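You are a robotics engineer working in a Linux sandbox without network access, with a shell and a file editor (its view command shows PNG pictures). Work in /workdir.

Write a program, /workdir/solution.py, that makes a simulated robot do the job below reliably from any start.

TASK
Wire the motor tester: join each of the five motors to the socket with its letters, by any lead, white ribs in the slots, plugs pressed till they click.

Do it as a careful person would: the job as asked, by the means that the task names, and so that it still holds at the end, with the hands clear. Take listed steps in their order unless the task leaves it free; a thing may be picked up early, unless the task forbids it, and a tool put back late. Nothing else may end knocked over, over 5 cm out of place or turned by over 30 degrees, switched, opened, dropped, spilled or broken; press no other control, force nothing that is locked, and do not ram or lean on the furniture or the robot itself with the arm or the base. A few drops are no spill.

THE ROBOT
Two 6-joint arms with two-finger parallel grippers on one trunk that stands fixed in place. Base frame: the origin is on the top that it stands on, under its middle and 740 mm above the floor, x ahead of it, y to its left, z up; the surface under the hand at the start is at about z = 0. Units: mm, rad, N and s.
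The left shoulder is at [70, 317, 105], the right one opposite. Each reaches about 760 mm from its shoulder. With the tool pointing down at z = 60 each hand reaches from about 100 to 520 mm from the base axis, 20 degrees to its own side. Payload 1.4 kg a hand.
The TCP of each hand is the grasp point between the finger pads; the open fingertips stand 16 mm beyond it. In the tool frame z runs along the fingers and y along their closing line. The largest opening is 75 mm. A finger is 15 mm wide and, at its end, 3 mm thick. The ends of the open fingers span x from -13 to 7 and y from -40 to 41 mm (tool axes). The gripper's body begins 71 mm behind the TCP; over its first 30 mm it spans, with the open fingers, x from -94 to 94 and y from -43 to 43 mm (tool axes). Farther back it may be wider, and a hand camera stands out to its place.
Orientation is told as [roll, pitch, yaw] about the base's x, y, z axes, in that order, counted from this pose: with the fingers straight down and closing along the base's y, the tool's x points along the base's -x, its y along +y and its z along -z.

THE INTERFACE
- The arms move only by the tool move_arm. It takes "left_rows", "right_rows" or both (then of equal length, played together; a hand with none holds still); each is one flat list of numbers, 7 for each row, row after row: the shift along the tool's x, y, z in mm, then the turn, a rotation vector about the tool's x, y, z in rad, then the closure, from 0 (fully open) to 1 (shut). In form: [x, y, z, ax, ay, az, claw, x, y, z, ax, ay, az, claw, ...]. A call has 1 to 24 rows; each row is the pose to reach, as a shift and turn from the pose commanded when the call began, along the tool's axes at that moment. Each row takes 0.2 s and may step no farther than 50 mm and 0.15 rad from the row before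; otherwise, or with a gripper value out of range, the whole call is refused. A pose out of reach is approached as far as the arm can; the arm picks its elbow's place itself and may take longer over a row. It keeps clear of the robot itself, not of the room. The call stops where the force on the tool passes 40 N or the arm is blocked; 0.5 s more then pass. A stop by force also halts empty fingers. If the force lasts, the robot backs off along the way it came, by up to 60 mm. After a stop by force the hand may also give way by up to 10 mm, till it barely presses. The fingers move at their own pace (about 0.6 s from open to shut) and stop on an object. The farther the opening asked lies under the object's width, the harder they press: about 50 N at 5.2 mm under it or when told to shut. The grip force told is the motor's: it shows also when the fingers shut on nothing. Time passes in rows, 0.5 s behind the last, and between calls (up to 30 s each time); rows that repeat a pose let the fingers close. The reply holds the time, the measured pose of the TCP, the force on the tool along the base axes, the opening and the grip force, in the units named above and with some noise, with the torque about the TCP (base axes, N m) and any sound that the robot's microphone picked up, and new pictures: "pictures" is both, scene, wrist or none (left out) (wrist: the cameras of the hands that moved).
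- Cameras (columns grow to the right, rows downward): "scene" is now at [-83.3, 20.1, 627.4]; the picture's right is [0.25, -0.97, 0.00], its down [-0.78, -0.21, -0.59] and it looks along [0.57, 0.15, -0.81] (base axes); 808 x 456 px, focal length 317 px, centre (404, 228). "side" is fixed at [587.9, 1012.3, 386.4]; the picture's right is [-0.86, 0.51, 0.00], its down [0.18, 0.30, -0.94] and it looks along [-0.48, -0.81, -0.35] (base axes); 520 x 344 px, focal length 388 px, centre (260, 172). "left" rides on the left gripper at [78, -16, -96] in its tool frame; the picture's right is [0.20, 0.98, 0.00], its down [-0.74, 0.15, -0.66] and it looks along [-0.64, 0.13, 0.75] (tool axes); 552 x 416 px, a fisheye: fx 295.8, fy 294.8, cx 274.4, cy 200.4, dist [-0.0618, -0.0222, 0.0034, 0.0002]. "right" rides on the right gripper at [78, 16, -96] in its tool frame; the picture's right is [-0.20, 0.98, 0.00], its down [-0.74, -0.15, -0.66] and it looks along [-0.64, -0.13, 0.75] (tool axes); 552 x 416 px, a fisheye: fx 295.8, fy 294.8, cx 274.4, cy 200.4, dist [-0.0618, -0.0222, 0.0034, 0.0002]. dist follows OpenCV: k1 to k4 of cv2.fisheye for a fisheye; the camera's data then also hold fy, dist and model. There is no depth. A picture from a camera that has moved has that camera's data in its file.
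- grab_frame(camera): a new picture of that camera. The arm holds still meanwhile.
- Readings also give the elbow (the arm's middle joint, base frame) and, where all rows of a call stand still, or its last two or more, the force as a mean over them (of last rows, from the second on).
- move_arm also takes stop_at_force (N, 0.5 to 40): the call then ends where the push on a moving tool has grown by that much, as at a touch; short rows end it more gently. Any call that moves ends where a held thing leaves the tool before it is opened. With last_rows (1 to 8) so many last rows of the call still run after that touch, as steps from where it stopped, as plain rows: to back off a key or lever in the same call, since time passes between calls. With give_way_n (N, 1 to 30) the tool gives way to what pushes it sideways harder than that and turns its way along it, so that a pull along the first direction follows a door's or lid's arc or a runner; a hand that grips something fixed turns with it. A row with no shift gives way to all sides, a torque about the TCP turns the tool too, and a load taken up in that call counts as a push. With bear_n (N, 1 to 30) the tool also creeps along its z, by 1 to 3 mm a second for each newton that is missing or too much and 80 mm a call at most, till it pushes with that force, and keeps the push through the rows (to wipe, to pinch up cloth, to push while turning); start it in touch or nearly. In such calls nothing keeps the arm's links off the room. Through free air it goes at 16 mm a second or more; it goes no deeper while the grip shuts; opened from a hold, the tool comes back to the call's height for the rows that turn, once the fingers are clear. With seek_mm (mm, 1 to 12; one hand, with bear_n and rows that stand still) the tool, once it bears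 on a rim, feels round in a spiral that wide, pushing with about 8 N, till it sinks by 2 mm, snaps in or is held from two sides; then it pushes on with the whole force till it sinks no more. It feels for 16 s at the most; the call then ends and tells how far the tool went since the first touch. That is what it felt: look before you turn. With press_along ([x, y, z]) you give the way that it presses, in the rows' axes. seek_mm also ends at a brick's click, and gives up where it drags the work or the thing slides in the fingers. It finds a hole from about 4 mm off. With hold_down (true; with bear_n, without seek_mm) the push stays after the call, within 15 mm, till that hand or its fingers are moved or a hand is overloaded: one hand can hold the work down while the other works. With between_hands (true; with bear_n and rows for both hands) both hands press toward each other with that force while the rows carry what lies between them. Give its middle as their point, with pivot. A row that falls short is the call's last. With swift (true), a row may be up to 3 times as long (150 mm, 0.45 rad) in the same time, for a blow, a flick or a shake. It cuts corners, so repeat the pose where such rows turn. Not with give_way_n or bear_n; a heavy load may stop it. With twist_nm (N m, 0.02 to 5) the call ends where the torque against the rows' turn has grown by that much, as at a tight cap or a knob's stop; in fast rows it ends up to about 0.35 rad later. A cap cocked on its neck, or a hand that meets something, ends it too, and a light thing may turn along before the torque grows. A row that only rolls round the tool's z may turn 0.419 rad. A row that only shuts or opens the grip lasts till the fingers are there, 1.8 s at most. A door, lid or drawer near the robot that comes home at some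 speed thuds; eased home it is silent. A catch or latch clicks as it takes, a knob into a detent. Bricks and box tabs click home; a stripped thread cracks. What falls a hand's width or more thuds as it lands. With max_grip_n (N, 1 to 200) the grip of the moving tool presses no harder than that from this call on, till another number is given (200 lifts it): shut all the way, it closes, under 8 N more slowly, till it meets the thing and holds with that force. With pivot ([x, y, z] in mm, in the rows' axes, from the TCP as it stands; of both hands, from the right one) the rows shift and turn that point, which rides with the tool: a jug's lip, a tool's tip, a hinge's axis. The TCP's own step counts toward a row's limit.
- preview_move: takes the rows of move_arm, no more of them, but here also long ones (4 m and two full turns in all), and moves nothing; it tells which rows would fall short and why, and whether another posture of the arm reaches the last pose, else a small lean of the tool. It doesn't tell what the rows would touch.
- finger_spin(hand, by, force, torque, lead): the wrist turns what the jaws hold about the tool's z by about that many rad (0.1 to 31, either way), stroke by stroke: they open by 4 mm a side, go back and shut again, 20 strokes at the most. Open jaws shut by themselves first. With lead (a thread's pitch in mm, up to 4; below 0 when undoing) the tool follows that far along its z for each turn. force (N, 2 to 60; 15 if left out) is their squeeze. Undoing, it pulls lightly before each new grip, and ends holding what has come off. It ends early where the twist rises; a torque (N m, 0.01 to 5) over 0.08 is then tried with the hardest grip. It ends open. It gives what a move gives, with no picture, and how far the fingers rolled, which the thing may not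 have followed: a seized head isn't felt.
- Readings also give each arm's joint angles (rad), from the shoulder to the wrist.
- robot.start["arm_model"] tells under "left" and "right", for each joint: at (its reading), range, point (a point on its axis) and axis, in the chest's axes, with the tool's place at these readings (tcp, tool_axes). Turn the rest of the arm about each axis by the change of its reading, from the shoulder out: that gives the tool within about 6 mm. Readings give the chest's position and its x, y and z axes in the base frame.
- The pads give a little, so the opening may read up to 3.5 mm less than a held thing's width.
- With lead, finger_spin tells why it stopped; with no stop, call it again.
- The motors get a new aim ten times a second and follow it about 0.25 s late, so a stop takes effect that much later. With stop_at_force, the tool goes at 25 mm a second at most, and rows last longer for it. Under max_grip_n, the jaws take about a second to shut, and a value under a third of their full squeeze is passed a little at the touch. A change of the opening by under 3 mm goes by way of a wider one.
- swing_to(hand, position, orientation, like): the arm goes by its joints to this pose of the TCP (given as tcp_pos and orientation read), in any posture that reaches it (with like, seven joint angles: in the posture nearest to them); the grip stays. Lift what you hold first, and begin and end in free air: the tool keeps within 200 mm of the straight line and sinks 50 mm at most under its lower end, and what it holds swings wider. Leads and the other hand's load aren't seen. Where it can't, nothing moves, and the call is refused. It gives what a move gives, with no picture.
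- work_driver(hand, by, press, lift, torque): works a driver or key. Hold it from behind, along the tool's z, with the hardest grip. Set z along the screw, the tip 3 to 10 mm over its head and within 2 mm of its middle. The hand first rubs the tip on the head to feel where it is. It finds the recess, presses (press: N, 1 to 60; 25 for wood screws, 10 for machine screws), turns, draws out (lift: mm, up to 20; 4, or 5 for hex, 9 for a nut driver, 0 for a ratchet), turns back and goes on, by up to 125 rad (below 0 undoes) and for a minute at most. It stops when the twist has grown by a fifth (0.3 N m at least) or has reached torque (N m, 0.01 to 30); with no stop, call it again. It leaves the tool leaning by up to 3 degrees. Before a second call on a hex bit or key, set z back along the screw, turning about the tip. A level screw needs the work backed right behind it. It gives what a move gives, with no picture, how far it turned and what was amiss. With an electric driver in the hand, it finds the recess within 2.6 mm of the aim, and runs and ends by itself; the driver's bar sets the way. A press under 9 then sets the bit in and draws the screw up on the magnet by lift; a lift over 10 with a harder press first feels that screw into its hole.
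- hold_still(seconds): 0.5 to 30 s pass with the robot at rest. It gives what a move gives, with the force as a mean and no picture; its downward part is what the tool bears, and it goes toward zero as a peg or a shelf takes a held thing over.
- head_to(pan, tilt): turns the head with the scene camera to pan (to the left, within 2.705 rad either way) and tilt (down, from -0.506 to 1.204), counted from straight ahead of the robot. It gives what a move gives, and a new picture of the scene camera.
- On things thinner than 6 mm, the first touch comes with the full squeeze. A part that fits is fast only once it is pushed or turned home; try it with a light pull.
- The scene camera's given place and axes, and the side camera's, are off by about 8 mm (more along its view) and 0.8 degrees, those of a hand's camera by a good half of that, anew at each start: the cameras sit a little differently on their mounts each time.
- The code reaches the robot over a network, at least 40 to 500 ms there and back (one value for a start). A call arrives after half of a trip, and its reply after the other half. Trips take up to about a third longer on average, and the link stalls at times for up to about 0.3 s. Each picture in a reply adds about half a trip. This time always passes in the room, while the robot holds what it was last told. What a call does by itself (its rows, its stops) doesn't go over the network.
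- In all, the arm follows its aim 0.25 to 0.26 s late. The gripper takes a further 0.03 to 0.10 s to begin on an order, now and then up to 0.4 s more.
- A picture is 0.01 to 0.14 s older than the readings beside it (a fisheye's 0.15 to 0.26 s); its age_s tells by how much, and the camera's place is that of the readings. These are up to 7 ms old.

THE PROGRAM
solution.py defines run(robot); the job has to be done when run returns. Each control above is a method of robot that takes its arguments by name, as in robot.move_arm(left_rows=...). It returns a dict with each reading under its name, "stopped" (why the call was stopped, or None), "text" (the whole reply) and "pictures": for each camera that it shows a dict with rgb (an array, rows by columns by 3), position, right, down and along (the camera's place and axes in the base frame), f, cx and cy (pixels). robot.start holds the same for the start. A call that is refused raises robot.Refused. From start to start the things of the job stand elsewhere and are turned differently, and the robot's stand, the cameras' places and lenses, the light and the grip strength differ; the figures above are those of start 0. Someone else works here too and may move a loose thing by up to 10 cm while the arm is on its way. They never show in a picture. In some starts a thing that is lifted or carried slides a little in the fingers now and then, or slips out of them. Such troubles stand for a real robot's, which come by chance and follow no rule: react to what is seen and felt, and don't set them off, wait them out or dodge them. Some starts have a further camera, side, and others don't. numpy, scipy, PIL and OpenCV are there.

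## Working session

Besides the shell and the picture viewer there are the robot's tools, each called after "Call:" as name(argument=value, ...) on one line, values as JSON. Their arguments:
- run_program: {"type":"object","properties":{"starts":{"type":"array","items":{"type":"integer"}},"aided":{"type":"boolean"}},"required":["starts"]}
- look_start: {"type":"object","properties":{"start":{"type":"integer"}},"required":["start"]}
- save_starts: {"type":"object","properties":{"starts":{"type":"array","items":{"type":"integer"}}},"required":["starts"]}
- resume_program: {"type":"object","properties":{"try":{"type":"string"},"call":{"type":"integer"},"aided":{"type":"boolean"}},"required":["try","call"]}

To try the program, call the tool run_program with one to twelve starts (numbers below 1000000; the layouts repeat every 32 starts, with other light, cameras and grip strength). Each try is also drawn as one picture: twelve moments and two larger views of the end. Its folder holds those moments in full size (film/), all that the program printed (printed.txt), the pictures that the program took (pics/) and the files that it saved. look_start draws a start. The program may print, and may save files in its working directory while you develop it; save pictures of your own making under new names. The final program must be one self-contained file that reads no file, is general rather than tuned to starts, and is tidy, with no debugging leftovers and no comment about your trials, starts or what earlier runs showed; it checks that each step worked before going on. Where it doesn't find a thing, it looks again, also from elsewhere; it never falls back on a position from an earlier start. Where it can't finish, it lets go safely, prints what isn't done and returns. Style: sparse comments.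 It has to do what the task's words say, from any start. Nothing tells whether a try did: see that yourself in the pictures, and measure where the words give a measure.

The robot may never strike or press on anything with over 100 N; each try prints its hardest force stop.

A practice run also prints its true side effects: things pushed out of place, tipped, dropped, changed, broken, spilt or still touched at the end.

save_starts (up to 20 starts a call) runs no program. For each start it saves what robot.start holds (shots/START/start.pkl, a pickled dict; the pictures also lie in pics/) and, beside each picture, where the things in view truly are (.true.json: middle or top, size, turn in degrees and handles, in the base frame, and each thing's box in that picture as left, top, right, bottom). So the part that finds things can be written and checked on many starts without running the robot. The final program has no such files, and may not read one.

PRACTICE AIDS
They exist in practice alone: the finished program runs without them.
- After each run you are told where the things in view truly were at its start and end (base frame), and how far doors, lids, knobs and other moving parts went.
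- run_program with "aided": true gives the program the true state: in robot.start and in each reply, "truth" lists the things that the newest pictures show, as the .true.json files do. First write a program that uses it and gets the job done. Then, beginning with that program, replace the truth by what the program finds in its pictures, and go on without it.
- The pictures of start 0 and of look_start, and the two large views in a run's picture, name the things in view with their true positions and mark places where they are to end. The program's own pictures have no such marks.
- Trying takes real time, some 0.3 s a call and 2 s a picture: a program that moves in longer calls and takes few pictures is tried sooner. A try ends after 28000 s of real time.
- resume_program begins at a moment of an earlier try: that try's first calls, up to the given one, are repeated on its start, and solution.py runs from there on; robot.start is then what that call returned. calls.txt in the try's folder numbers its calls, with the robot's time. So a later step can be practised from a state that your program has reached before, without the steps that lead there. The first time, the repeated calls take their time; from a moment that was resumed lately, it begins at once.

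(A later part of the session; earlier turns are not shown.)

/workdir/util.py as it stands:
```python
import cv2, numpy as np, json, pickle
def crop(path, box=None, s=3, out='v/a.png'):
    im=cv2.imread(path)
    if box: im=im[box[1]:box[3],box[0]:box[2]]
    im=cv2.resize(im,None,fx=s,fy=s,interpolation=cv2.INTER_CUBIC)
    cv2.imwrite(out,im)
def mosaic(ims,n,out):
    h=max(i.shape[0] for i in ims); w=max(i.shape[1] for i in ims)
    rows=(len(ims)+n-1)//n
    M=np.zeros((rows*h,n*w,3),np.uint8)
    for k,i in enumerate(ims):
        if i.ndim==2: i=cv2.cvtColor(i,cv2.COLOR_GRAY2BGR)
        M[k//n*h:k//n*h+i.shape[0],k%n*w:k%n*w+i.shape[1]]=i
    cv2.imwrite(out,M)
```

View /workdir/v/a.png

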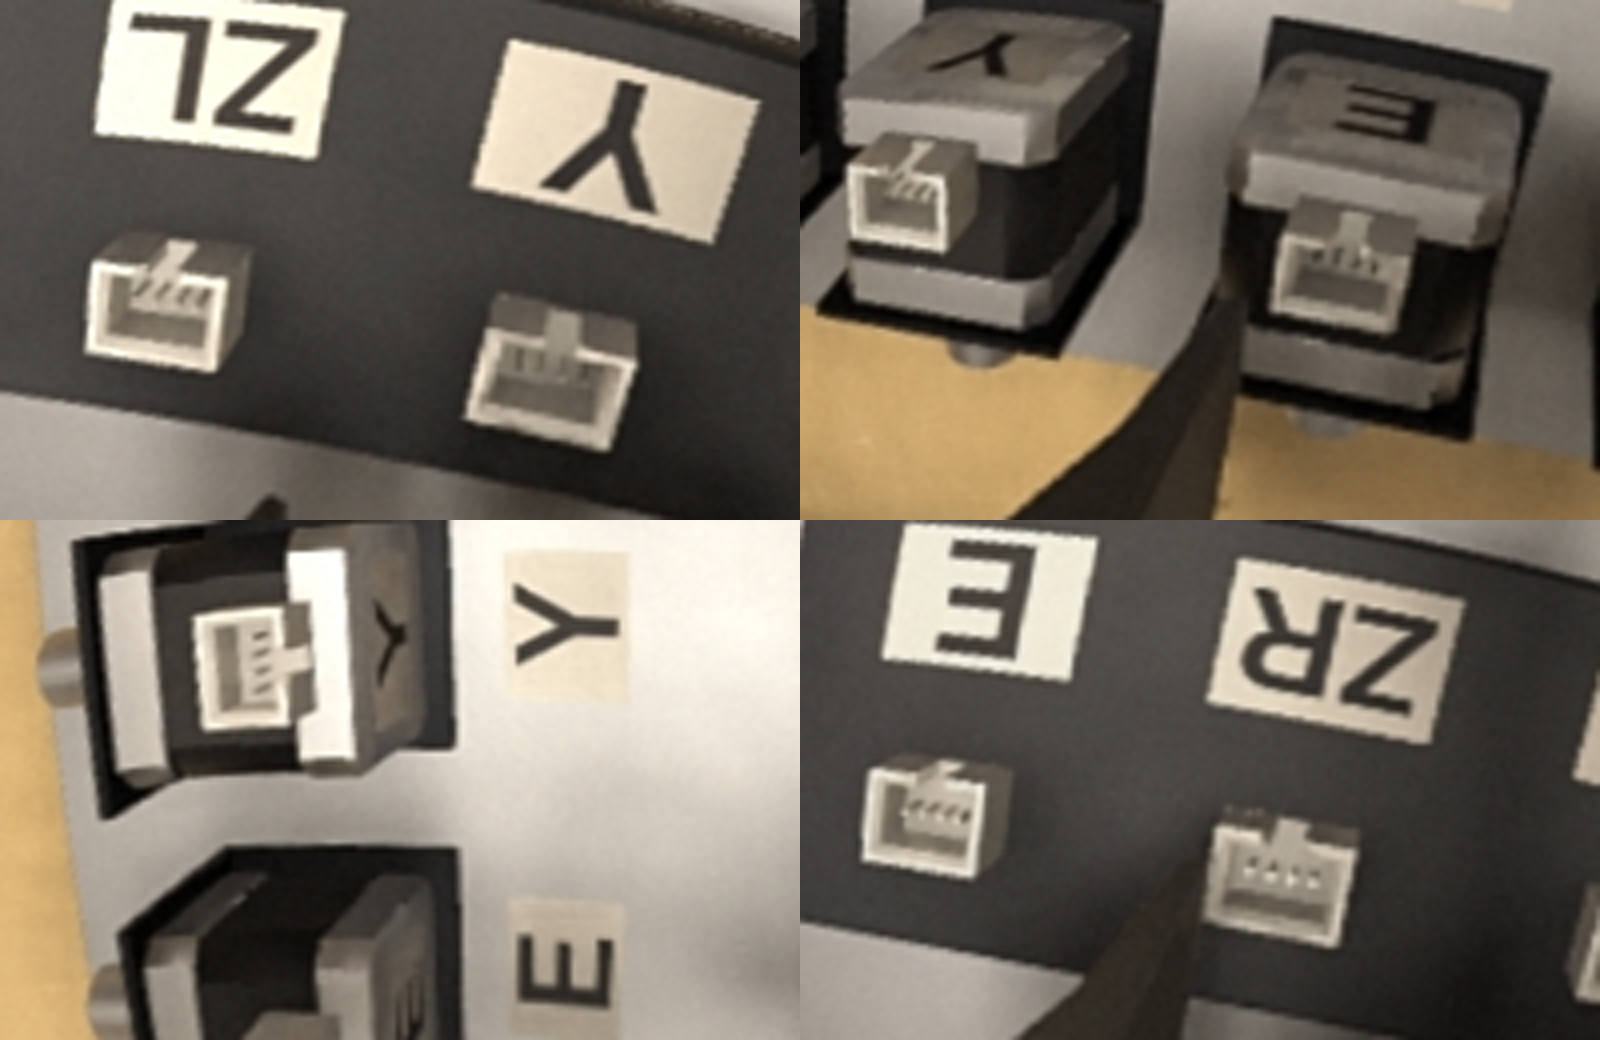

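View /workdir/v/b.png

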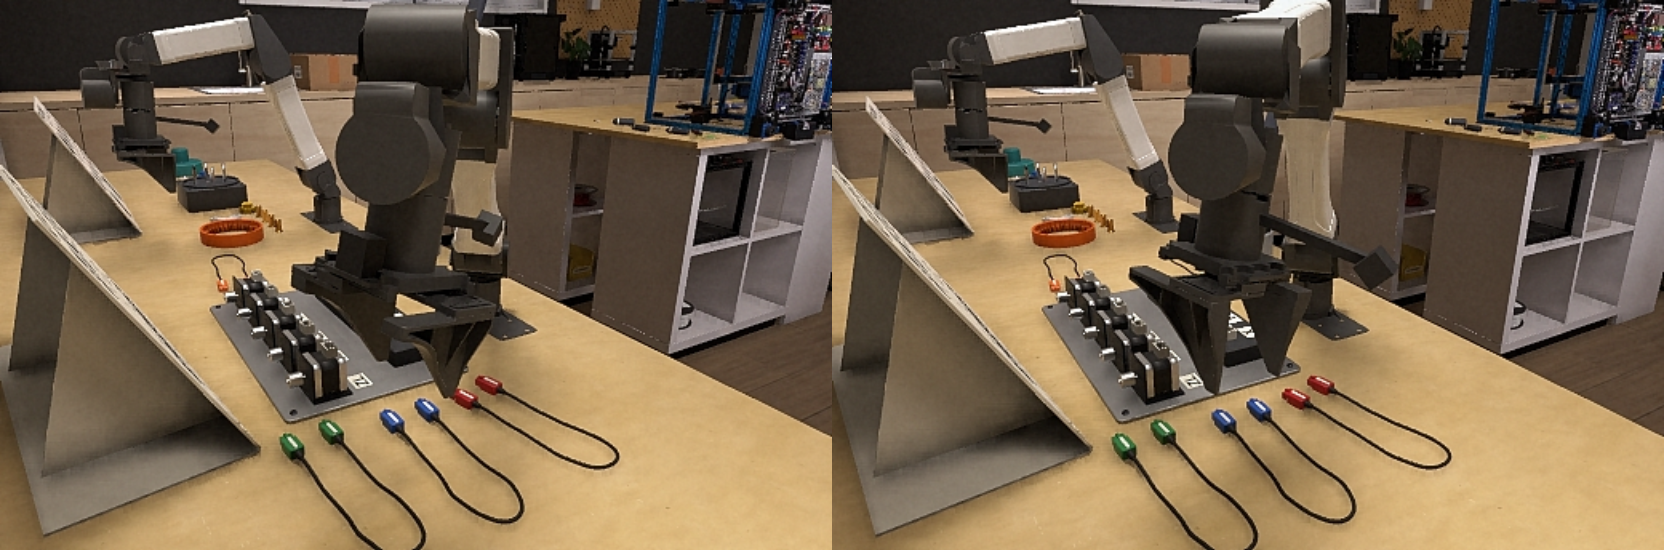

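```bash
cd /workdir; cat > src/geo.py <<'E'
import numpy as np, cv2
from scipy.spatial.transform import Rotation as Rot
R0=np.diag([-1.,1,-1])
def rpy2R(o): return Rot.from_euler('xyz',o).as_matrix()@R0
def R2rpy(R): return Rot.from_matrix(R@R0.T).as_euler('xyz')
def rv(v): return cv2.Rodrigues(np.asarray(v,float))[0]
def lg(R): return Rot.from_matrix(R).as_rotvec()
def T(R,p):
    M=np.eye(4); M[:3,:3]=R; M[:3,3]=p; return M
def inv(M): return T(M[:3,:3].T,-M[:3,:3].T@M[:3,3])
def ap(M,P): return np.asarray(P,float)@M[:3,:3].T+M[:3,3]
def ortho(R):
    u,_,v=np.linalg.svd(R); return u@v
def campose(c): return T(ortho(np.array([c['right'],c['down'],c['along']],float).T),c['position'])
def proj(c,P):
    P=np.asarray(P,float)
    if 'dist' not in c: return P[...,:2]/P[...,2:]*c['f']+[c['cx'],c['cy']]
    r=np.hypot(P[...,0],P[...,1])+1e-9; t=np.arctan2(r,P[...,2]); k=c['dist']; t2=t*t
    d=t*(1+t2*(k[0]+t2*(k[1]+t2*(k[2]+t2*k[3]))))/r
    return np.stack([c['f']*d*P[...,0]+c['cx'],c['fy']*d*P[...,1]+c['cy']],-1)
def ray(c,U):
    U=np.asarray(U,float)
    x=(U[...,0]-c['cx'])/c['f']; y=(U[...,1]-c['cy'])/c.get('fy',c['f'])
    if 'dist' not in c:
        v=np.stack([x,y,np.ones_like(x)],-1); return v/np.linalg.norm(v,axis=-1,keepdims=True)
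    d=np.hypot(x,y)+1e-9; t=d.copy(); k=c['dist']
    for _ in range(10):
        t2=np.minimum(t*t,2.2); t=d/(1+t2*(k[0]+t2*(k[1]+t2*(k[2]+t2*k[3]))))
    return np.stack([np.sin(t)*x/d,np.sin(t)*y/d,np.cos(t)],-1)
class Kin:
    def __init__(s,start,side):
        m=start['arm_model'][side]; i=[0,1,3,4,5,6]; c=np.array(start['chest position'],float)
        s.at=np.array(m['at'])[i]; s.rng=np.array(m['range'])[i]; s.pt=np.array(m['point'])[i]+c
        a=np.array(m['axis'])[i]; s.ax=a/np.linalg.norm(a,axis=1,keepdims=True)
        s.M=T(ortho(np.array(m['tool_axes']).T),np.array(m['tcp'])+c)
    def fk(s,q,full=False):
        M=np.eye(4); A=[];P=[]
        for k in range(6):
            A.append(M[:3,:3]@s.ax[k]); P.append(ap(M,s.pt[k]))
            R=rv(s.ax[k]*(q[k]-s.at[k])); M=M@T(R,s.pt[k]-R@s.pt[k])
        M=M@s.M
        return (M,np.array(A),np.array(P)) if full else M
    def ik(s,G,q0,it=60,lim=True):
        q=np.array(q0,float)
        for _ in range(it):
            M,A,P=s.fk(q,True)
            e=np.r_[(G[:3,3]-M[:3,3])/200,lg(G[:3,:3]@M[:3,:3].T)]
            if np.abs(e).max()<2e-4: break
            J=np.vstack([np.cross(A,M[:3,3]-P).T/200,A.T])
            d=np.linalg.solve(J.T@J+1e-4*np.eye(6),J.T@e); q+=d*min(1,0.4/np.abs(d).max())
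            if lim: q=np.clip(q,s.rng[:,0],s.rng[:,1])
        return q,np.abs(e).max()
E
cat > t1.py <<'E'
import sys; sys.path.insert(0,'src')
from geo import *; import pickle
np.set_printoptions(suppress=True,precision=2,linewidth=150)
for s in range(0,32,3):
    d=pickle.load(open(f'shots/{s}/start.pkl','rb'))
    c=d['pictures']['left']; M=T(rpy2R(d['left_orientation']),d['left_tcp_pos'])
    X=inv(M)@campose(c); print(s,X[:3,3],X[:3,2],X[:3,0],c['f'],c['fy'],c['cx'],c['cy'],c['dist'],c['rgb'].shape, d['pictures']['scene']['position'],d['pictures']['scene']['f'],d['arm_model']['left']['point'][0])
d=pickle.load(open(f'shots/0/start.pkl','rb'))
K=Kin(d,'left')
for a in [0,20,35,48]:
  for p in [(250,370,55),(250,300,55),(250,170,55),(220,100,55),(220,300,55),(360,400,75),(360,140,75)]:
    G=T(rpy2R([0,-np.radians(a),0]),p); q,e=K.ik(G,[0,0,2,1,1.57,0]); print(a,p,q,round(e,3))
E
python3 t1.py
```

```text
0 [ 77.26 -16.74 -96.38] [-0.64  0.13  0.75] [0.2  0.98 0.  ] 295.8 294.8 274.4 200.4 [-0.06 -0.02  0.    0.  ] (416, 552, 3) [-83.3  20.1 627.4] 317.0 [60.0, 300.0, -40.9]
3 [ 77.98 -16.98 -96.54] [-0.64  0.13  0.75] [0.2  0.98 0.  ] 295.8 294.8 274.4 200.4 [-0.06 -0.02  0.    0.  ] (416, 552, 3) [-92.3  22.9 619.1] 274.2 [60.0, 300.0, -40.9]
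6 [ 77.87 -17.06 -96.67] [-0.64  0.13  0.75] [0.2  0.98 0.  ] 295.8 294.8 274.4 200.4 [-0.06 -0.02  0.    0.  ] (416, 552, 3) [-106.1   45.8  618.4] 332.7 [60.0, 300.0, -40.9]
9 [ 78.96 -16.2  -96.22] [-0.64  0.13  0.75] [ 0.2   0.98 -0.  ] 295.8 294.8 274.4 200.4 [-0.06 -0.02  0.    0.  ] (416, 552, 3) [-100.9   48.7  624.3] 289.3 [60.0, 300.0, -40.9]
12 [ 78.54 -16.88 -96.16] [-0.64  0.13  0.75] [0.2  0.98 0.  ] 295.8 294.8 274.4 200.4 [-0.06 -0.02  0.    0.  ] (416, 552, 3) [-84.4  30.7 630.4] 342.0 [60.0, 300.0, -40.9]
15 [ 77.64 -17.11 -96.26] [-0.64  0.13  0.75] [ 0.2   0.98 -0.  ] 295.8 294.8 274.4 200.4 [-0.06 -0.02  0.    0.  ] (416, 552, 3) [-95.4  34.3 620.8] 377.7 [60.0, 300.0, -40.9]
18 [ 77.97 -16.95 -96.51] [-0.64  0.13  0.75] [0.2  0.98 0.  ] 295.8 294.8 274.4 200.4 [-0.06 -0.02  0.    0.  ] (416, 552, 3) [-94.6  25.8 618.1] 347.3 [60.0, 300.0, -40.9]
21 [ 78.08 -15.12 -96.16] [-0.64  0.13  0.75] [0.2  0.98 0.  ] 295.8 294.8 274.4 200.4 [-0.06 -0.02  0.    0.  ] (416, 552, 3) [-106.2   43.7  617.1] 283.5 [60.0, 300.0, -40.9]
24 [ 77.25 -16.92 -96.67] [-0.64  0.13  0.76] [ 0.2   0.98 -0.  ] 295.8 294.8 274.4 200.4 [-0.06 -0.02  0.    0.  ] (416, 552, 3) [-108.    43.   615.4] 284.7 [60.0, 300.0, -40.9]
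27 [ 78.46 -14.83 -96.19] [-0.64  0.13  0.75] [0.2  0.98 0.  ] 295.8 294.8 274.4 200.4 [-0.06 -0.02  0.    0.  ] (416, 552, 3) [-96.7  24.9 615.9] 374.9 [60.0, 300.0, -40.9]
30 [ 78.27 -17.18 -96.48] [-0.64  0.13  0.75] [ 0.2   0.98 -0.  ] 295.8 294.8 274.4 200.4 [-0.06 -0.02  0.    0.  ] (416, 552, 3) [-100.1   41.6  620.6] 336.5 [60.0, 300.0, -40.9]
0 (250, 370, 55) [-0.29 -0.07  2.17  1.04  1.57 -0.29] 0.0
0 (250, 300, 55) [ 0.   -0.11  2.21  1.04  1.57  0.  ] 0.0
0 (250, 170, 55) [0.51 0.02 2.08 1.03 1.57 0.51] 0.0
0 (220, 100, 55) [0.78 0.09 2.01 1.04 1.57 0.78] 0.0
0 (220, 300, 55) [ 0.   -0.23  2.31  1.06  1.57  0.  ] 0.0
0 (360, 400, 75) [-0.28  0.34  1.62  1.18  1.57 -0.28] 0.0
0 (360, 140, 75) [0.44 0.43 1.51 1.21 1.57 0.44] 0.0
20 (250, 370, 55) [-0.38 -0.4   2.42  0.8   1.44 -0.36] 0.0
20 (250, 300, 55) [ 0.   -0.47  2.46  0.8   1.57  0.  ] 0.0
20 (250, 170, 55) [ 0.64 -0.26  2.32  0.79  1.78  0.61] 0.0
20 (220, 100, 55) [ 0.95 -0.12  2.21  0.85  1.85  0.92] 0.0
20 (220, 300, 55) [ 0.   -0.61  2.52  0.88  1.57  0.  ] 0.0
20 (360, 400, 75) [-0.34  0.04  1.98  0.79  1.46 -0.32] 0.0
20 (360, 140, 75) [0.51 0.14 1.87 0.83 1.74 0.49] 0.0
35 (250, 370, 55) [-0.49 -0.65  2.6   0.64  1.3  -0.41] 0.0
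35 (250, 300, 55) [ 0.   -0.77  2.65  0.65  1.57  0.  ] 0.0
35 (250, 170, 55) [ 0.78 -0.44  2.5   0.63  1.99  0.68] 0.0
35 (220, 100, 55) [ 1.1  -0.23  2.34  0.72  2.11  1.02] 0.0
35 (220, 300, 55) [ 0.   -0.94  2.69  0.79  1.57  0.  ] 0.0
35 (360, 400, 75) [-0.39 -0.16  2.24  0.49  1.35 -0.33] 0.0
35 (360, 140, 75) [ 0.59 -0.04  2.13  0.53  1.89  0.5 ] 0.0
48 (250, 370, 55) [-0.63 -0.87  2.77  0.52  1.12 -0.45] 0.0
48 (250, 300, 55) [ 0.   -1.06  2.81  0.55  1.57  0.  ] 0.0
48 (250, 170, 55) [ 0.94 -0.57  2.65  0.48  2.21  0.74] 0.0
48 (220, 100, 55) [ 1.25 -0.26  2.44  0.63  2.35  1.11] 0.0
48 (220, 300, 55) [ 0.   -1.27  2.82  0.76  1.57  0.  ] 0.0
48 (360, 400, 75) [-0.45 -0.31  2.47  0.2   1.24 -0.31] 0.0
48 (360, 140, 75) [ 0.66 -0.16  2.34  0.24  2.04  0.48] 0.0
```

```bash
cd /workdir; cat > t1.py <<'E'
import sys; sys.path.insert(0,'src')
from geo import *; import pickle
from util import *
np.set_printoptions(suppress=True,precision=2,linewidth=150)
ims=[]
for s in range(0,24):
    d=pickle.load(open(f'shots/{s}/start.pkl','rb'))
    c=d['pictures']['left']; M=T(rpy2R(d['left_orientation']),d['left_tcp_pos'])
    X=inv(M)@campose(c)
    im=cv2.cvtColor(c['rgb'],cv2.COLOR_RGB2BGR)
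    u=proj(c,ap(inv(X),[[0,-37.5,16],[0,37.5,16],[0,-37.5,0],[0,37.5,0]]))
    tiles=[]
    for k,(x0,y0) in enumerate([(175,130),(335,160)]):
        t=cv2.resize(im[y0:y0+50,x0:x0+45],None,fx=3,fy=3,interpolation=cv2.INTER_CUBIC)
        for j in (k,k+2): cv2.circle(t,tuple(int(round(v)) for v in (u[j]-[x0,y0]+0.5)*3-0.5),2,(0,0,255),-1)
        tiles.append(t)
    ims.append(np.hstack(tiles))
mosaic(ims,6,'v/a.png')
E
python3 t1.py
```

```text
(no output)
```

View /workdir/v/a.png

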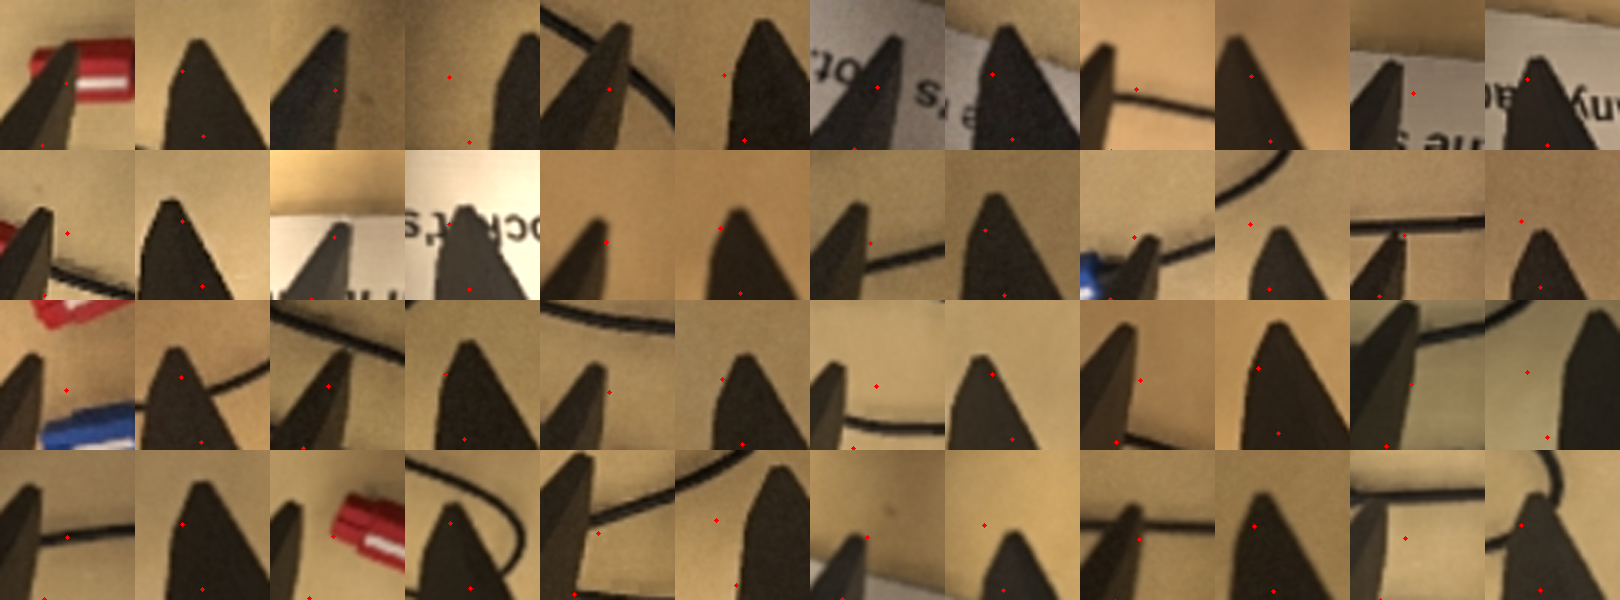

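```bash
cd /workdir; cat >> util.py <<'E'
import sys; sys.path.insert(0,'/workdir/src')
from geo import *
np.set_printoptions(suppress=True,precision=2,linewidth=170)
def load(p):
    p=p.replace('.png','')
    c=json.load(open(p+'.json')); c['rgb']=cv2.cvtColor(cv2.imread(p+'.png'),cv2.COLOR_BGR2RGB); return c
def bgr(c): return cv2.cvtColor(c['rgb'] if isinstance(c,dict) else c,cv2.COLOR_RGB2BGR)
def rect(c,C,x0,x1,y0,y1,z,s):
    xs=x1-(np.arange(int((x1-x0)*s))+.5)/s; ys=y1-(np.arange(int((y1-y0)*s))+.5)/s
    X,Y=np.meshgrid(xs,ys,indexing='ij'); P=np.stack([X,Y,np.full_like(X,z)],-1)
    u=proj(c,ap(inv(C),P)).astype(np.float32)
    return cv2.remap(bgr(c),u[...,0],u[...,1],cv2.INTER_CUBIC)
E
cat > t1.py <<'E'
from util import *
ims=[]
for f,z in [('000_scene',4),('000_scene',26),('006_left',26),('002_left',4)]:
    c=load('runs/004_start0/pics/'+f); im=rect(c,campose(c),170,450,70,470,z,2)
    for x in range(200,450,50): cv2.putText(im,f'-{x}',(0,(450-x)*2+4),0,0.4,(0,0,255),1)
    for y in range(100,470,50): cv2.putText(im,f'|{y}',((470-y)*2-2,12),0,0.4,(0,0,255),1)
    ims.append(im)
mosaic(ims,2,'v/a.png')
E
python3 t1.py; fc-list | head; python3 -c "import matplotlib; print(matplotlib.__version__)"; pip list 2>/dev/null | head -40; which gcc g++
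```

```text
bash: fc-list: command not found
Traceback (most recent call last):
  File "<string>", line 1, in <module>
    import matplotlib; print(matplotlib.__version__)
    ^^^^^^^^^^^^^^^^^
ModuleNotFoundError: No module named 'matplotlib'
which: no gcc in (/usr/local/sbin:/usr/local/bin:/usr/sbin:/usr/bin:/sbin:/bin)
which: no g++ in (/usr/local/sbin:/usr/local/bin:/usr/sbin:/usr/bin:/sbin:/bin)
```

View /workdir/v/a.png

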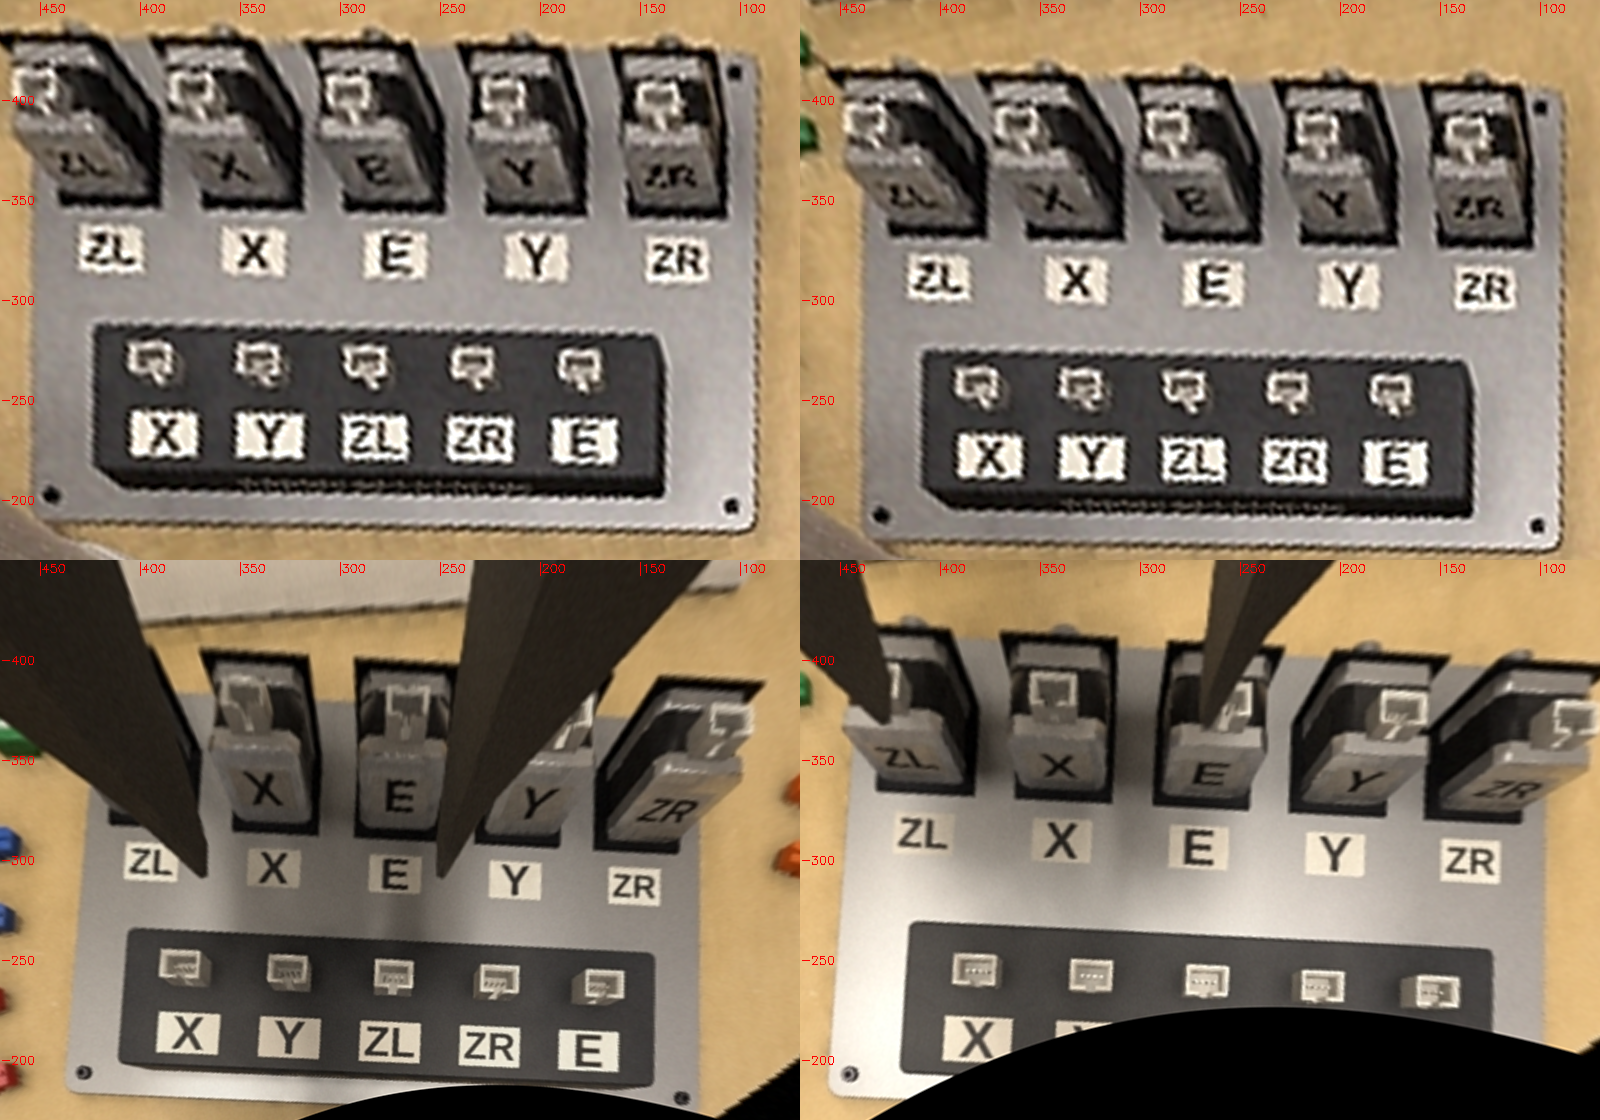

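```bash
cd /workdir; cat > ba.py <<'E'
from util import *
import glob
from scipy.optimize import least_squares
GL={'X':(0.92,[[(0,0),(.23,0),(.92,1),(.69,1)],[(0,1),(.23,1),(.92,0),(.69,0)]]),
    'Y':(0.92,[[(0,1),(.23,1),(.56,.42),(.36,.42)],[(.92,1),(.69,1),(.36,.42),(.56,.42)],[(.36,0),(.56,0),(.56,.44),(.36,.44)]]),
    'E':(0.80,[[(0,0),(.8,0),(.8,.165),(.2,.165),(.2,.425),(.74,.425),(.74,.585),(.2,.585),(.2,.835),(.78,.835),(.78,1),(0,1)]]),
    'Z':(0.82,[[(0,0),(.82,0),(.82,.165),(.24,.165),(.78,.85),(.78,1),(.04,1),(.04,.835),(.54,.835),(0,.15)]]),
    'L':(0.76,[[(0,0),(.76,0),(.76,.165),(.2,.165),(.2,1),(0,1)]]),
    'R':(0.92,[[(0,0),(.2,0),(.2,.38),(.45,.38),(.68,0),(.92,0),(.65,.42),(.8,.52),(.86,.7),(.8,.88),(.68,.97),(.5,1),(0,1),(0,.84),(.52,.84),(.62,.79),(.65,.69),(.62,.59),(.52,.54),(.2,.54),(.2,.84),(0,.84)]])}
def tmpl(txt,w,h,lh,bg,s=2,m=3):
    S=8*s; W,H=int((w+2*m)*S),int((h+2*m)*S); im=np.full((H,W),bg,np.uint8)
    im[m*S:H-m*S,m*S:W-m*S]=230
    gap=.13; tw=sum(GL[c][0] for c in txt)+gap*(len(txt)-1); x=-tw/2
    for c in txt:
        for p in GL[c][1]:
            p=np.array(p); cv2.fillPoly(im,[np.int32(np.c_[W/2+(x+p[:,0])*lh*S,H/2-(p[:,1]-.5)*lh*S])],40)
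        x+=GL[c][0]+gap
    return cv2.GaussianBlur(cv2.resize(im,(W//8,H//8),interpolation=cv2.INTER_AREA),(0,0),0.8).astype(np.float32)
def warp(c,g,C,o,u,v,W,H,s):
    a=(np.arange(W)-(W-1)/2)/s; b=(np.arange(H)-(H-1)/2)/s
    P=np.array(o)+a[None,:,None]*np.array(u)+b[:,None,None]*np.array(v)
    U=proj(c,ap(inv(C),P)).astype(np.float32)
    return cv2.remap(g,U[...,0],U[...,1],cv2.INTER_CUBIC)
def match(c,g,C,o,u,v,t,rad,s=2):
    k=int(rad*s); w=warp(c,g,C,o,u,v,t.shape[1]+2*k,t.shape[0]+2*k,s)
    r=cv2.matchTemplate(w,t,cv2.TM_CCOEFF_NORMED); _,sc,_,(x,y)=cv2.minMaxLoc(r)
    if not(0<x<2*k and 0<y<2*k): return 0,None
    dx=(r[y,x-1]-r[y,x+1])/(2*(r[y,x-1]+r[y,x+1]-2*sc)); dy=(r[y-1,x]-r[y+1,x])/(2*(r[y-1,x]+r[y+1,x]-2*sc))
    P=np.array(o)+np.array(u)*(x+dx-k)/s+np.array(v)*(y+dy-k)/s
    return sc,proj(c,ap(inv(C),P))
def pert(C,x): return C@T(rv(x[3:]),x[:3])
if __name__=='__main__':
    names=[('ZL','X','E','Y','ZR'),('X','Y','ZL','ZR','E')]
    def pts(m):
        return [[m[0],(2-k)*70,4] for k in range(5)]+[[m[1],(2-k)*m[3],m[2]] for k in range(5)]
    m=np.array([17,-83,26,52.])
    Ts=[tmpl(n,30,22,17 if len(n)==1 else 14,150) for n in names[0]]+[tmpl(n,32,22,17 if len(n)==1 else 15,60) for n in names[1]]
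    B=T(rv([0,0,-0.02]),[300,270,0])
    cs=[load(f) for f in sorted(glob.glob('runs/004_start0/pics/*left.png'))[1:12]]
    Cs=[inv(B)@campose(c) for c in cs]; G=[cv2.cvtColor(c['rgb'],cv2.COLOR_RGB2GRAY).astype(np.float32) for c in cs]
    for rad in [25,10,4,3]:
        O=[]
        for i,c in enumerate(cs):
            for j,p in enumerate(pts(m)):
                sc,u=match(c,G[i],Cs[i],p,[0,-1,0],[-1,0,0],Ts[j],rad)
                if sc>(0.6 if rad>20 else 0.7): O.append((i,j,u,sc))
        def res(x):
            P=np.array(pts(x[:4])); CC=[inv(pert(C,x[4+6*i:10+6*i])) for i,C in enumerate(Cs)]
            return np.r_[np.concatenate([proj(cs[i],ap(CC[i],P[j]))-u for i,j,u,_ in O]),x[4:]*np.tile([.01]*3+[1]*3,len(Cs)),(x[0]-17)*10]
        r=least_squares(res,np.r_[m,np.zeros(6*len(Cs))],loss='soft_l1',f_scale=.5,x_scale='jac')
        m=r.x[:4]; Cs=[pert(C,r.x[4+6*i:10+6*i]) for i,C in enumerate(Cs)]
        print(rad,m,len(O),np.bincount([o[0] for o in O]),np.percentile(np.abs(r.fun[:2*len(O)]),[50,90,100]))
    pickle.dump((cs,Cs),open('ba.pkl','wb'))
    for c,C in zip(cs,Cs):
        X=campose(c)@inv(C); print(X[:3,3],np.degrees(lg(X[:3,:3])))
    ims=[]
    for j,p in enumerate(pts(m)):
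        a=[warp(cs[i],G[i],Cs[i],p,[0,-1,0],[-1,0,0],Ts[j].shape[1]*3,Ts[j].shape[0]*3,6) for i,jj,_,_ in O if jj==j]
        ims.append(np.vstack([np.clip(np.mean(a,0),0,255),cv2.resize(Ts[j],None,fx=3,fy=3)]).astype(np.uint8))
    mosaic(ims,5,'v/a.png')
E
python3 ba.py
```

```text
25 [ 17.   -85.58  28.94  50.25] 90 [10  8  8 10  7  8 10  9  7  8  5] [ 0.18  7.9  32.73]
10 [ 17.   -85.32  31.05  49.98] 63 [6 8 8 9 5 5 2 3 7 5 5] [0.07 0.18 0.29]
4 [ 17.   -85.3   31.16  49.97] 64 [6 8 8 9 5 5 2 4 7 5 5] [0.08 0.21 0.34]
3 [ 17.   -85.3   31.16  49.97] 64 [6 8 8 9 5 5 2 4 7 5 5] [0.08 0.21 0.34]
[291.05 270.61  -4.59] [ 0.67  1.65 -2.68]
[293.97 269.55  -6.35] [ 0.58  0.9  -2.52]
[298.08 271.26  -5.68] [ 1.05  0.85 -2.75]
[293.53 271.76  -6.02] [ 0.74  1.01 -2.51]
[295.26 274.19  -4.31] [ 0.58 -5.56 -2.69]
[301.   276.5   -6.56] [  0.62 -17.89  -2.82]
[295.6  280.93 -11.37] [ 4.37 15.29 -0.82]
[294.31 273.96   4.5 ] [ 0.31 13.1  -2.49]
[294.85 269.14  -2.69] [-0.    1.37 -2.76]
[292.95 271.03  -6.46] [ 0.6   1.04 -2.42]
[301.74 273.54  -5.46] [ 1.29  0.51 -2.81]
```

View /workdir/v/a.png

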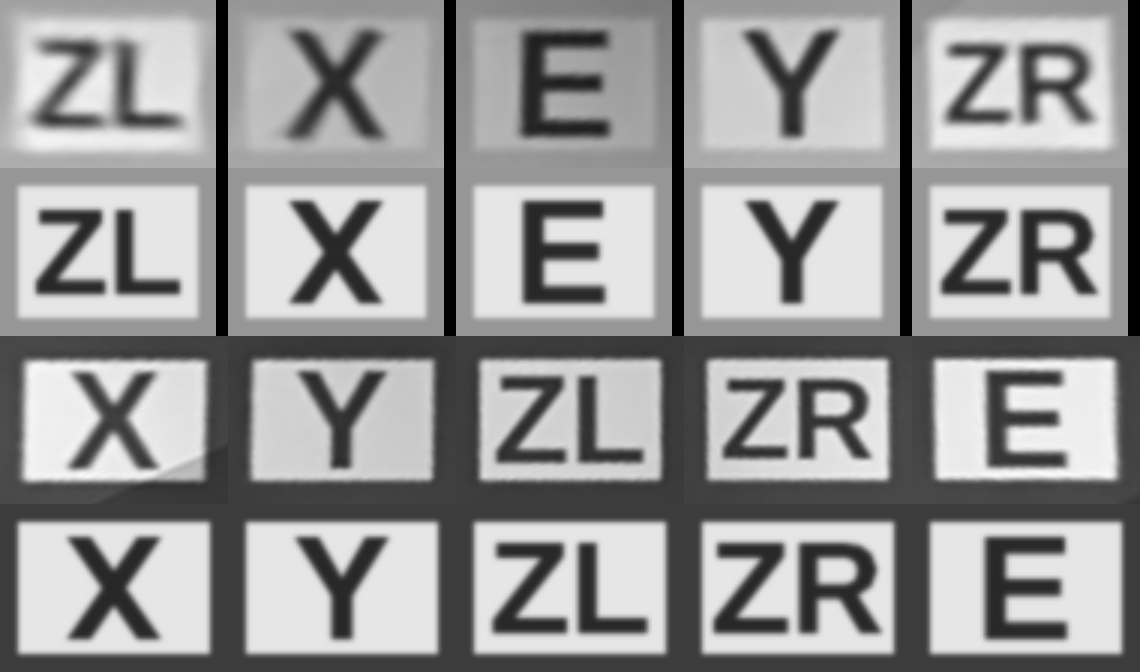

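```bash
cd /workdir; cat > ba2.py <<'E'
from ba import *
cs,Cs=pickle.load(open('ba.pkl','rb'))
G=[cv2.cvtColor(c['rgb'],cv2.COLOR_RGB2GRAY).astype(np.float32) for c in cs]
def rim(w,d,t,s=2,m=1.5):
    S=8*s; W,H=int((w+2*m)*s+.5)*8,int((d+2*m)*s+.5)*8
    im=np.full((H,W),80,np.uint8); R=lambda a,b,v:cv2.rectangle(im,(int(W/2-a*S),int(H/2-b*S)),(int(W/2+a*S)-1,int(H/2+b*S)-1),v,-1)
    R(w/2,d/2,220); R(w/2-t,d/2-t,130); im[int(H/2+(d/2-t)*S):int(H/2+d/2*S),int(W/2-1.8*S):int(W/2+1.8*S)]=130
    return cv2.GaussianBlur(cv2.resize(im,(W//8,H//8),interpolation=cv2.INTER_AREA),(0,0),0.8).astype(np.float32)
names=[('ZL','X','E','Y','ZR'),('X','Y','ZL','ZR','E')]
Ts=[tmpl(n,30,22,{'ZL':14.7,'ZR':13.3}.get(n,17.5),170) for n in names[0]]+[tmpl(n,30.3,20.2,{'ZL':14.6,'ZR':13.3}.get(n,16.1),60) for n in names[1]]+[rim(17,12.5,1.5)]*10
Ts+=[tmpl(n,26,19,{'ZL':12,'ZR':11}.get(n,14),200,m=1) for n in names[0]]
UV=[([0,-1,0],[-1,0,0])]*20+[([0,-1,0],[0,0,-1])]*5
def pts(m):
    return [[m[0],(2-k)*70,4] for k in range(5)]+[[m[1],(2-k)*m[3],m[2]] for k in range(5)]+[[m[4],(2-k)*70,m[5]] for k in range(5)]+[[m[6],(2-k)*m[3],m[7]] for k in range(5)]+[[m[8],(2-k)*70,m[9]] for k in range(5)]
m=np.array([17,-85.3,31.1,50,57,60,-55,42,45,28.])
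good=[0,1,2,3,8,9,10]
# plane sweep for the rows that are not placed yet
for nm,js,ix,iz,xs,zs in [('motor',range(10,15),4,5,range(45,75),range(48,70)),('box',range(15,20),6,7,range(-65,-45),range(35,50)),('face',range(20,25),8,9,range(36,56),range(20,36))]:
    best=[]
    for x in xs:
        for z in zs:
            mm=m.copy(); mm[ix]=x; mm[iz]=z; P=pts(mm); sc=0
            for i in good:
                for j in js:
                    w=warp(cs[i],G[i],Cs[i],P[j],*UV[j],Ts[j].shape[1],Ts[j].shape[0],2)
                    sc+=max(0,cv2.matchTemplate(w,Ts[j],cv2.TM_CCOEFF_NORMED)[0,0])**2
            best.append((sc,x,z))
    best.sort(reverse=True); print(nm,best[:3]); m[ix],m[iz]=best[0][1:]
for i in (4,5,6,7): Cs[i]=inv(T(rv(np.radians([.6,1,-2.6])),[294,271,-5.5]))@campose(cs[i])
for rad in [6,4,3,2]:
    O=[]
    for i,c in enumerate(cs):
        for j,p in enumerate(pts(m)):
            sc,u=match(c,G[i],Cs[i],p,*UV[j],Ts[j],rad)
            if sc>(0.55 if 10<=j<20 else 0.7): O.append((i,j,u,sc))
    def res(x):
        P=np.array(pts(x[:10])); CC=[inv(pert(C,x[10+6*i:16+6*i])) for i,C in enumerate(Cs)]
        return np.r_[np.concatenate([proj(cs[i],ap(CC[i],P[j]))-u for i,j,u,_ in O]),x[10:]*np.tile([.01]*3+[1]*3,len(Cs)),(x[0]-17)*10]
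    r=least_squares(res,np.r_[m,np.zeros(6*len(Cs))],loss='cauchy',f_scale=.4,x_scale='jac')
    m=r.x[:10]; Cs=[pert(C,r.x[10+6*i:16+6*i]) for i,C in enumerate(Cs)]
    print(rad,m,len(O),np.bincount([o[0] for o in O]),np.bincount([o[1] for o in O]),np.percentile(np.abs(r.fun[:2*len(O)]),[50,90,100]))
pickle.dump((cs,Cs),open('ba2.pkl','wb'))
for c,C in zip(cs,Cs):
    X=campose(c)@inv(C); print(X[:3,3],np.degrees(lg(X[:3,:3])))
ims=[]
for j,p in list(enumerate(pts(m)))[10:]:
    k=5 if j<20 else 3
    a=[warp(cs[i],G[i],Cs[i],p,*UV[j],Ts[j].shape[1]*k,Ts[j].shape[0]*k,2*k) for i,jj,_,_ in O if jj==j]
    if a: ims.append(np.vstack([np.clip(np.mean(a,0),0,255),cv2.resize(Ts[j],None,fx=k,fy=k)]).astype(np.uint8))
mosaic(ims,5,'v/a.png')
E
python3 ba2.py
```

```text
motor [(np.float32(4.9782295), 55, 60), (np.float32(4.6222787), 56, 59), (np.float32(3.5374134), 54, 61)]
box [(np.float32(15.990613), -55, 42), (np.float32(14.456824), -55, 41), (np.float32(11.262366), -55, 43)]
face [(np.float32(9.975735), 42, 28), (np.float32(9.472406), 42, 27), (np.float32(8.267543), 42, 29)]
6 [ 17.   -85.28  30.93  50.01  55.78  59.15 -55.02  41.57  42.41  26.92] 119 [15 15 13 16 10  1  6  4 12 15 12] [4 5 9 8 9 5 5 6 6 6 0 3 3 3 1 6 6 9 7 6 0 5 0 7] [0.09 0.25 0.75]
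4 [ 17.   -85.24  31.11  50.03  55.73  59.33 -54.94  41.71  42.38  27.06] 145 [15 15 13 16 11  9 14 13 12 15 12] [ 7  8 10  9  9  7  6  6  6  6  1  5  4  4  3  8  8  9  8  6  0  7  0  8] [0.1  0.24 0.72]
3 [ 17.   -85.22  31.15  50.03  55.7   59.34 -54.94  41.76  42.33  27.2 ] 150 [15 15 13 16 11 13 15 13 12 15 12] [ 7  8 10  9  9  8  6  6  6  6  2  5  4  4  3  9  9  9  8  6  0  8  0  8] [0.09 0.23 0.72]
2 [ 17.   -85.22  31.15  50.03  55.71  59.35 -54.94  41.76  42.32  27.22] 150 [15 15 13 16 11 13 15 13 12 15 12] [ 7  8 10  9  9  8  6  6  6  6  2  5  4  4  3  9  9  9  8  6  0  8  0  8] [0.09 0.23 0.72]
[291.09 270.67  -4.82] [ 0.62  0.9  -2.71]
[294.04 269.54  -6.44] [ 0.65  0.81 -2.45]
[298.16 271.29  -5.76] [ 1.06  0.76 -2.73]
[293.57 271.79  -6.11] [ 0.78  0.93 -2.46]
[294.75 274.15  -2.42] [ 0.78  0.75 -2.62]
[299.02 276.57  -1.29] [ 1.02  0.6  -2.71]
[292.54 275.08   1.32] [ 0.21  1.34 -2.49]
[294.64 273.97   0.85] [ 0.06  1.32 -2.49]
[294.9  269.2   -2.76] [ 0.    1.27 -2.74]
[292.74 271.3   -7.05] [ 0.8   0.99 -2.48]
[301.65 273.75  -5.07] [ 1.37  0.51 -2.79]
```

View /workdir/v/a.png

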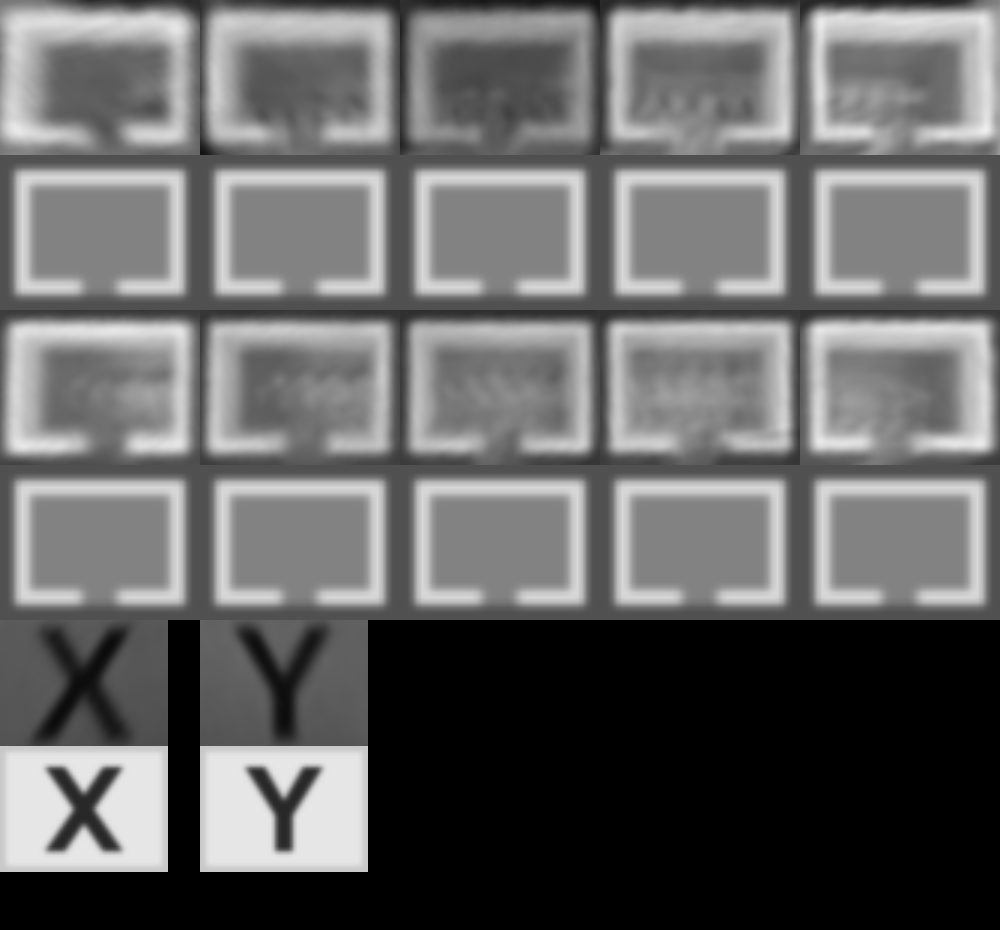

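```bash
cd /workdir; cat > src/arm0.py <<'E'
import pickle, time
np.set_printoptions(suppress=True,precision=2,linewidth=170)
def toolR(n,alpha):
    n=np.array([n[0],n[1],0.]); n/=np.linalg.norm(n); e=np.array([0,0,1.])
    z=n*np.sin(alpha)-e*np.cos(alpha); x=e*np.sin(alpha)+n*np.cos(alpha)
    return np.array([x,np.cross(z,x),z]).T
class Arm:
    def __init__(s,robot,side):
        s.r=robot; s.side=side; s.take(robot.start); s.cp=s.p.copy(); s.cR=s.R.copy(); s.claw=0.0 if s.w>70 else 1.0
    def take(s,r):
        s.last=r; s.p=np.array(r[s.side+'_tcp_pos'],float); s.R=rpy2R(r[s.side+'_orientation']); s.q=np.array(r[s.side+'_joint angles'])[[0,1,3,4,5,6]]
        s.F=np.array(r[s.side+'_contact_force']); s.w=r[s.side+'_grip_width']
    def goto(s,p,R=None,claw=None,step=30,astep=0.12,hold=0,**kw):
        if claw is not None: s.claw=claw
        if R is None: R=s.cR
        p=np.array(p,float)
        d=p-s.cp; w=lg(s.cR.T@R)
        n=max(1,int(np.ceil(max(np.linalg.norm(d)/step,np.linalg.norm(w)/astep))))
        P=[(s.cp+d*k/n,s.cR@rv(w*k/n)) for k in range(1,n+1)]
        P+=[P[-1]]*hold
        while P:
            ch,P=P[:24],P[24:]
            rows=[]
            for pp,RR in ch: rows+=list(s.cR.T@(pp-s.cp))+list(lg(s.cR.T@RR))+[s.claw]
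            k=dict(kw)
            if P: k.pop('pictures',None)
            r=s.r.move_arm(**{s.side+'_rows':[float(x) for x in rows]},**k)
            s.take(r); s.cp,s.cR=ch[-1]
            if r['stopped']:
                print('STOP',r['stopped']); s.cp=s.p.copy(); s.cR=s.R.copy(); break
        return r
    def show(s,t=''):
        print(t,'p',s.p.round(1),'err',(s.p-s.cp).round(1),'aerr',np.degrees(lg(s.R@s.cR.T)).round(1),'q',s.q.round(3),'F',s.F,'w',s.w)
def plugs(r,col):
    return [(t['centre'],t['yaw'],t['tilt']) for t in r.get('truth',[]) if t['name']==col+' lead plug']
E
cat src/geo.py src/arm0.py > solution.py; cat >> solution.py <<'E'
def run(robot):
    L=Arm(robot,'left'); Rr=Arm(robot,'right'); K=Kin(robot.start,'left')
    print(type(robot.start['truth']), str(robot.start['truth'])[:300])
    L.goto([200,500,170],rpy2R([0,0,0]))
    L.goto([300,200,170]); L.goto([300,30,130])
    Rr.goto([330,-260,200],rpy2R([0,0,0])); Rr.goto([300,-110,150],toolR([0,-1],-0.84),hold=2,pictures='wrist'); Rr.show('R'); L.show('L')
    L.goto(L.cp,claw=1-16/75,hold=5,pictures='wrist'); robot.grab_frame(camera='right')
    L.goto(L.cp,rpy2R([0,0,-1.57]),hold=2); robot.grab_frame(camera='right')
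    L.goto(L.cp,rpy2R([0,0,0]),claw=0,hold=2)
    Rr.goto([330,-300,200],rpy2R([0,0,0]))
    L.goto([300,250,130],hold=2)
    for ax in range(3):
        for d in [2]*5+[-2]*7:
            L.goto(L.cp+np.eye(3)[ax]*d)
            q,_=K.ik(T(L.cR,L.cp),L.q); qm,_=K.ik(T(L.R,L.p),L.q)
            print(ax,d,'p',L.p,'err',(L.p-L.cp).round(1),'qerr',((L.q-q)*1000).round(0),'F',L.F)
    L.goto([280,450,150])
    R=toolR([0,-1],np.radians(36))
    L.goto([278,506,80],R,claw=1-36/75,hold=2,pictures='wrist'); L.show()
    L.goto([278,508,30],hold=2,pictures='wrist'); L.show()
    robot.grab_frame(camera='side')
    r=L.goto([278,508,0],step=3,stop_at_force=5,pictures='wrist'); L.show(); print(r['text'])
    robot.grab_frame(camera='side')
E
```

```text
(no output)
```

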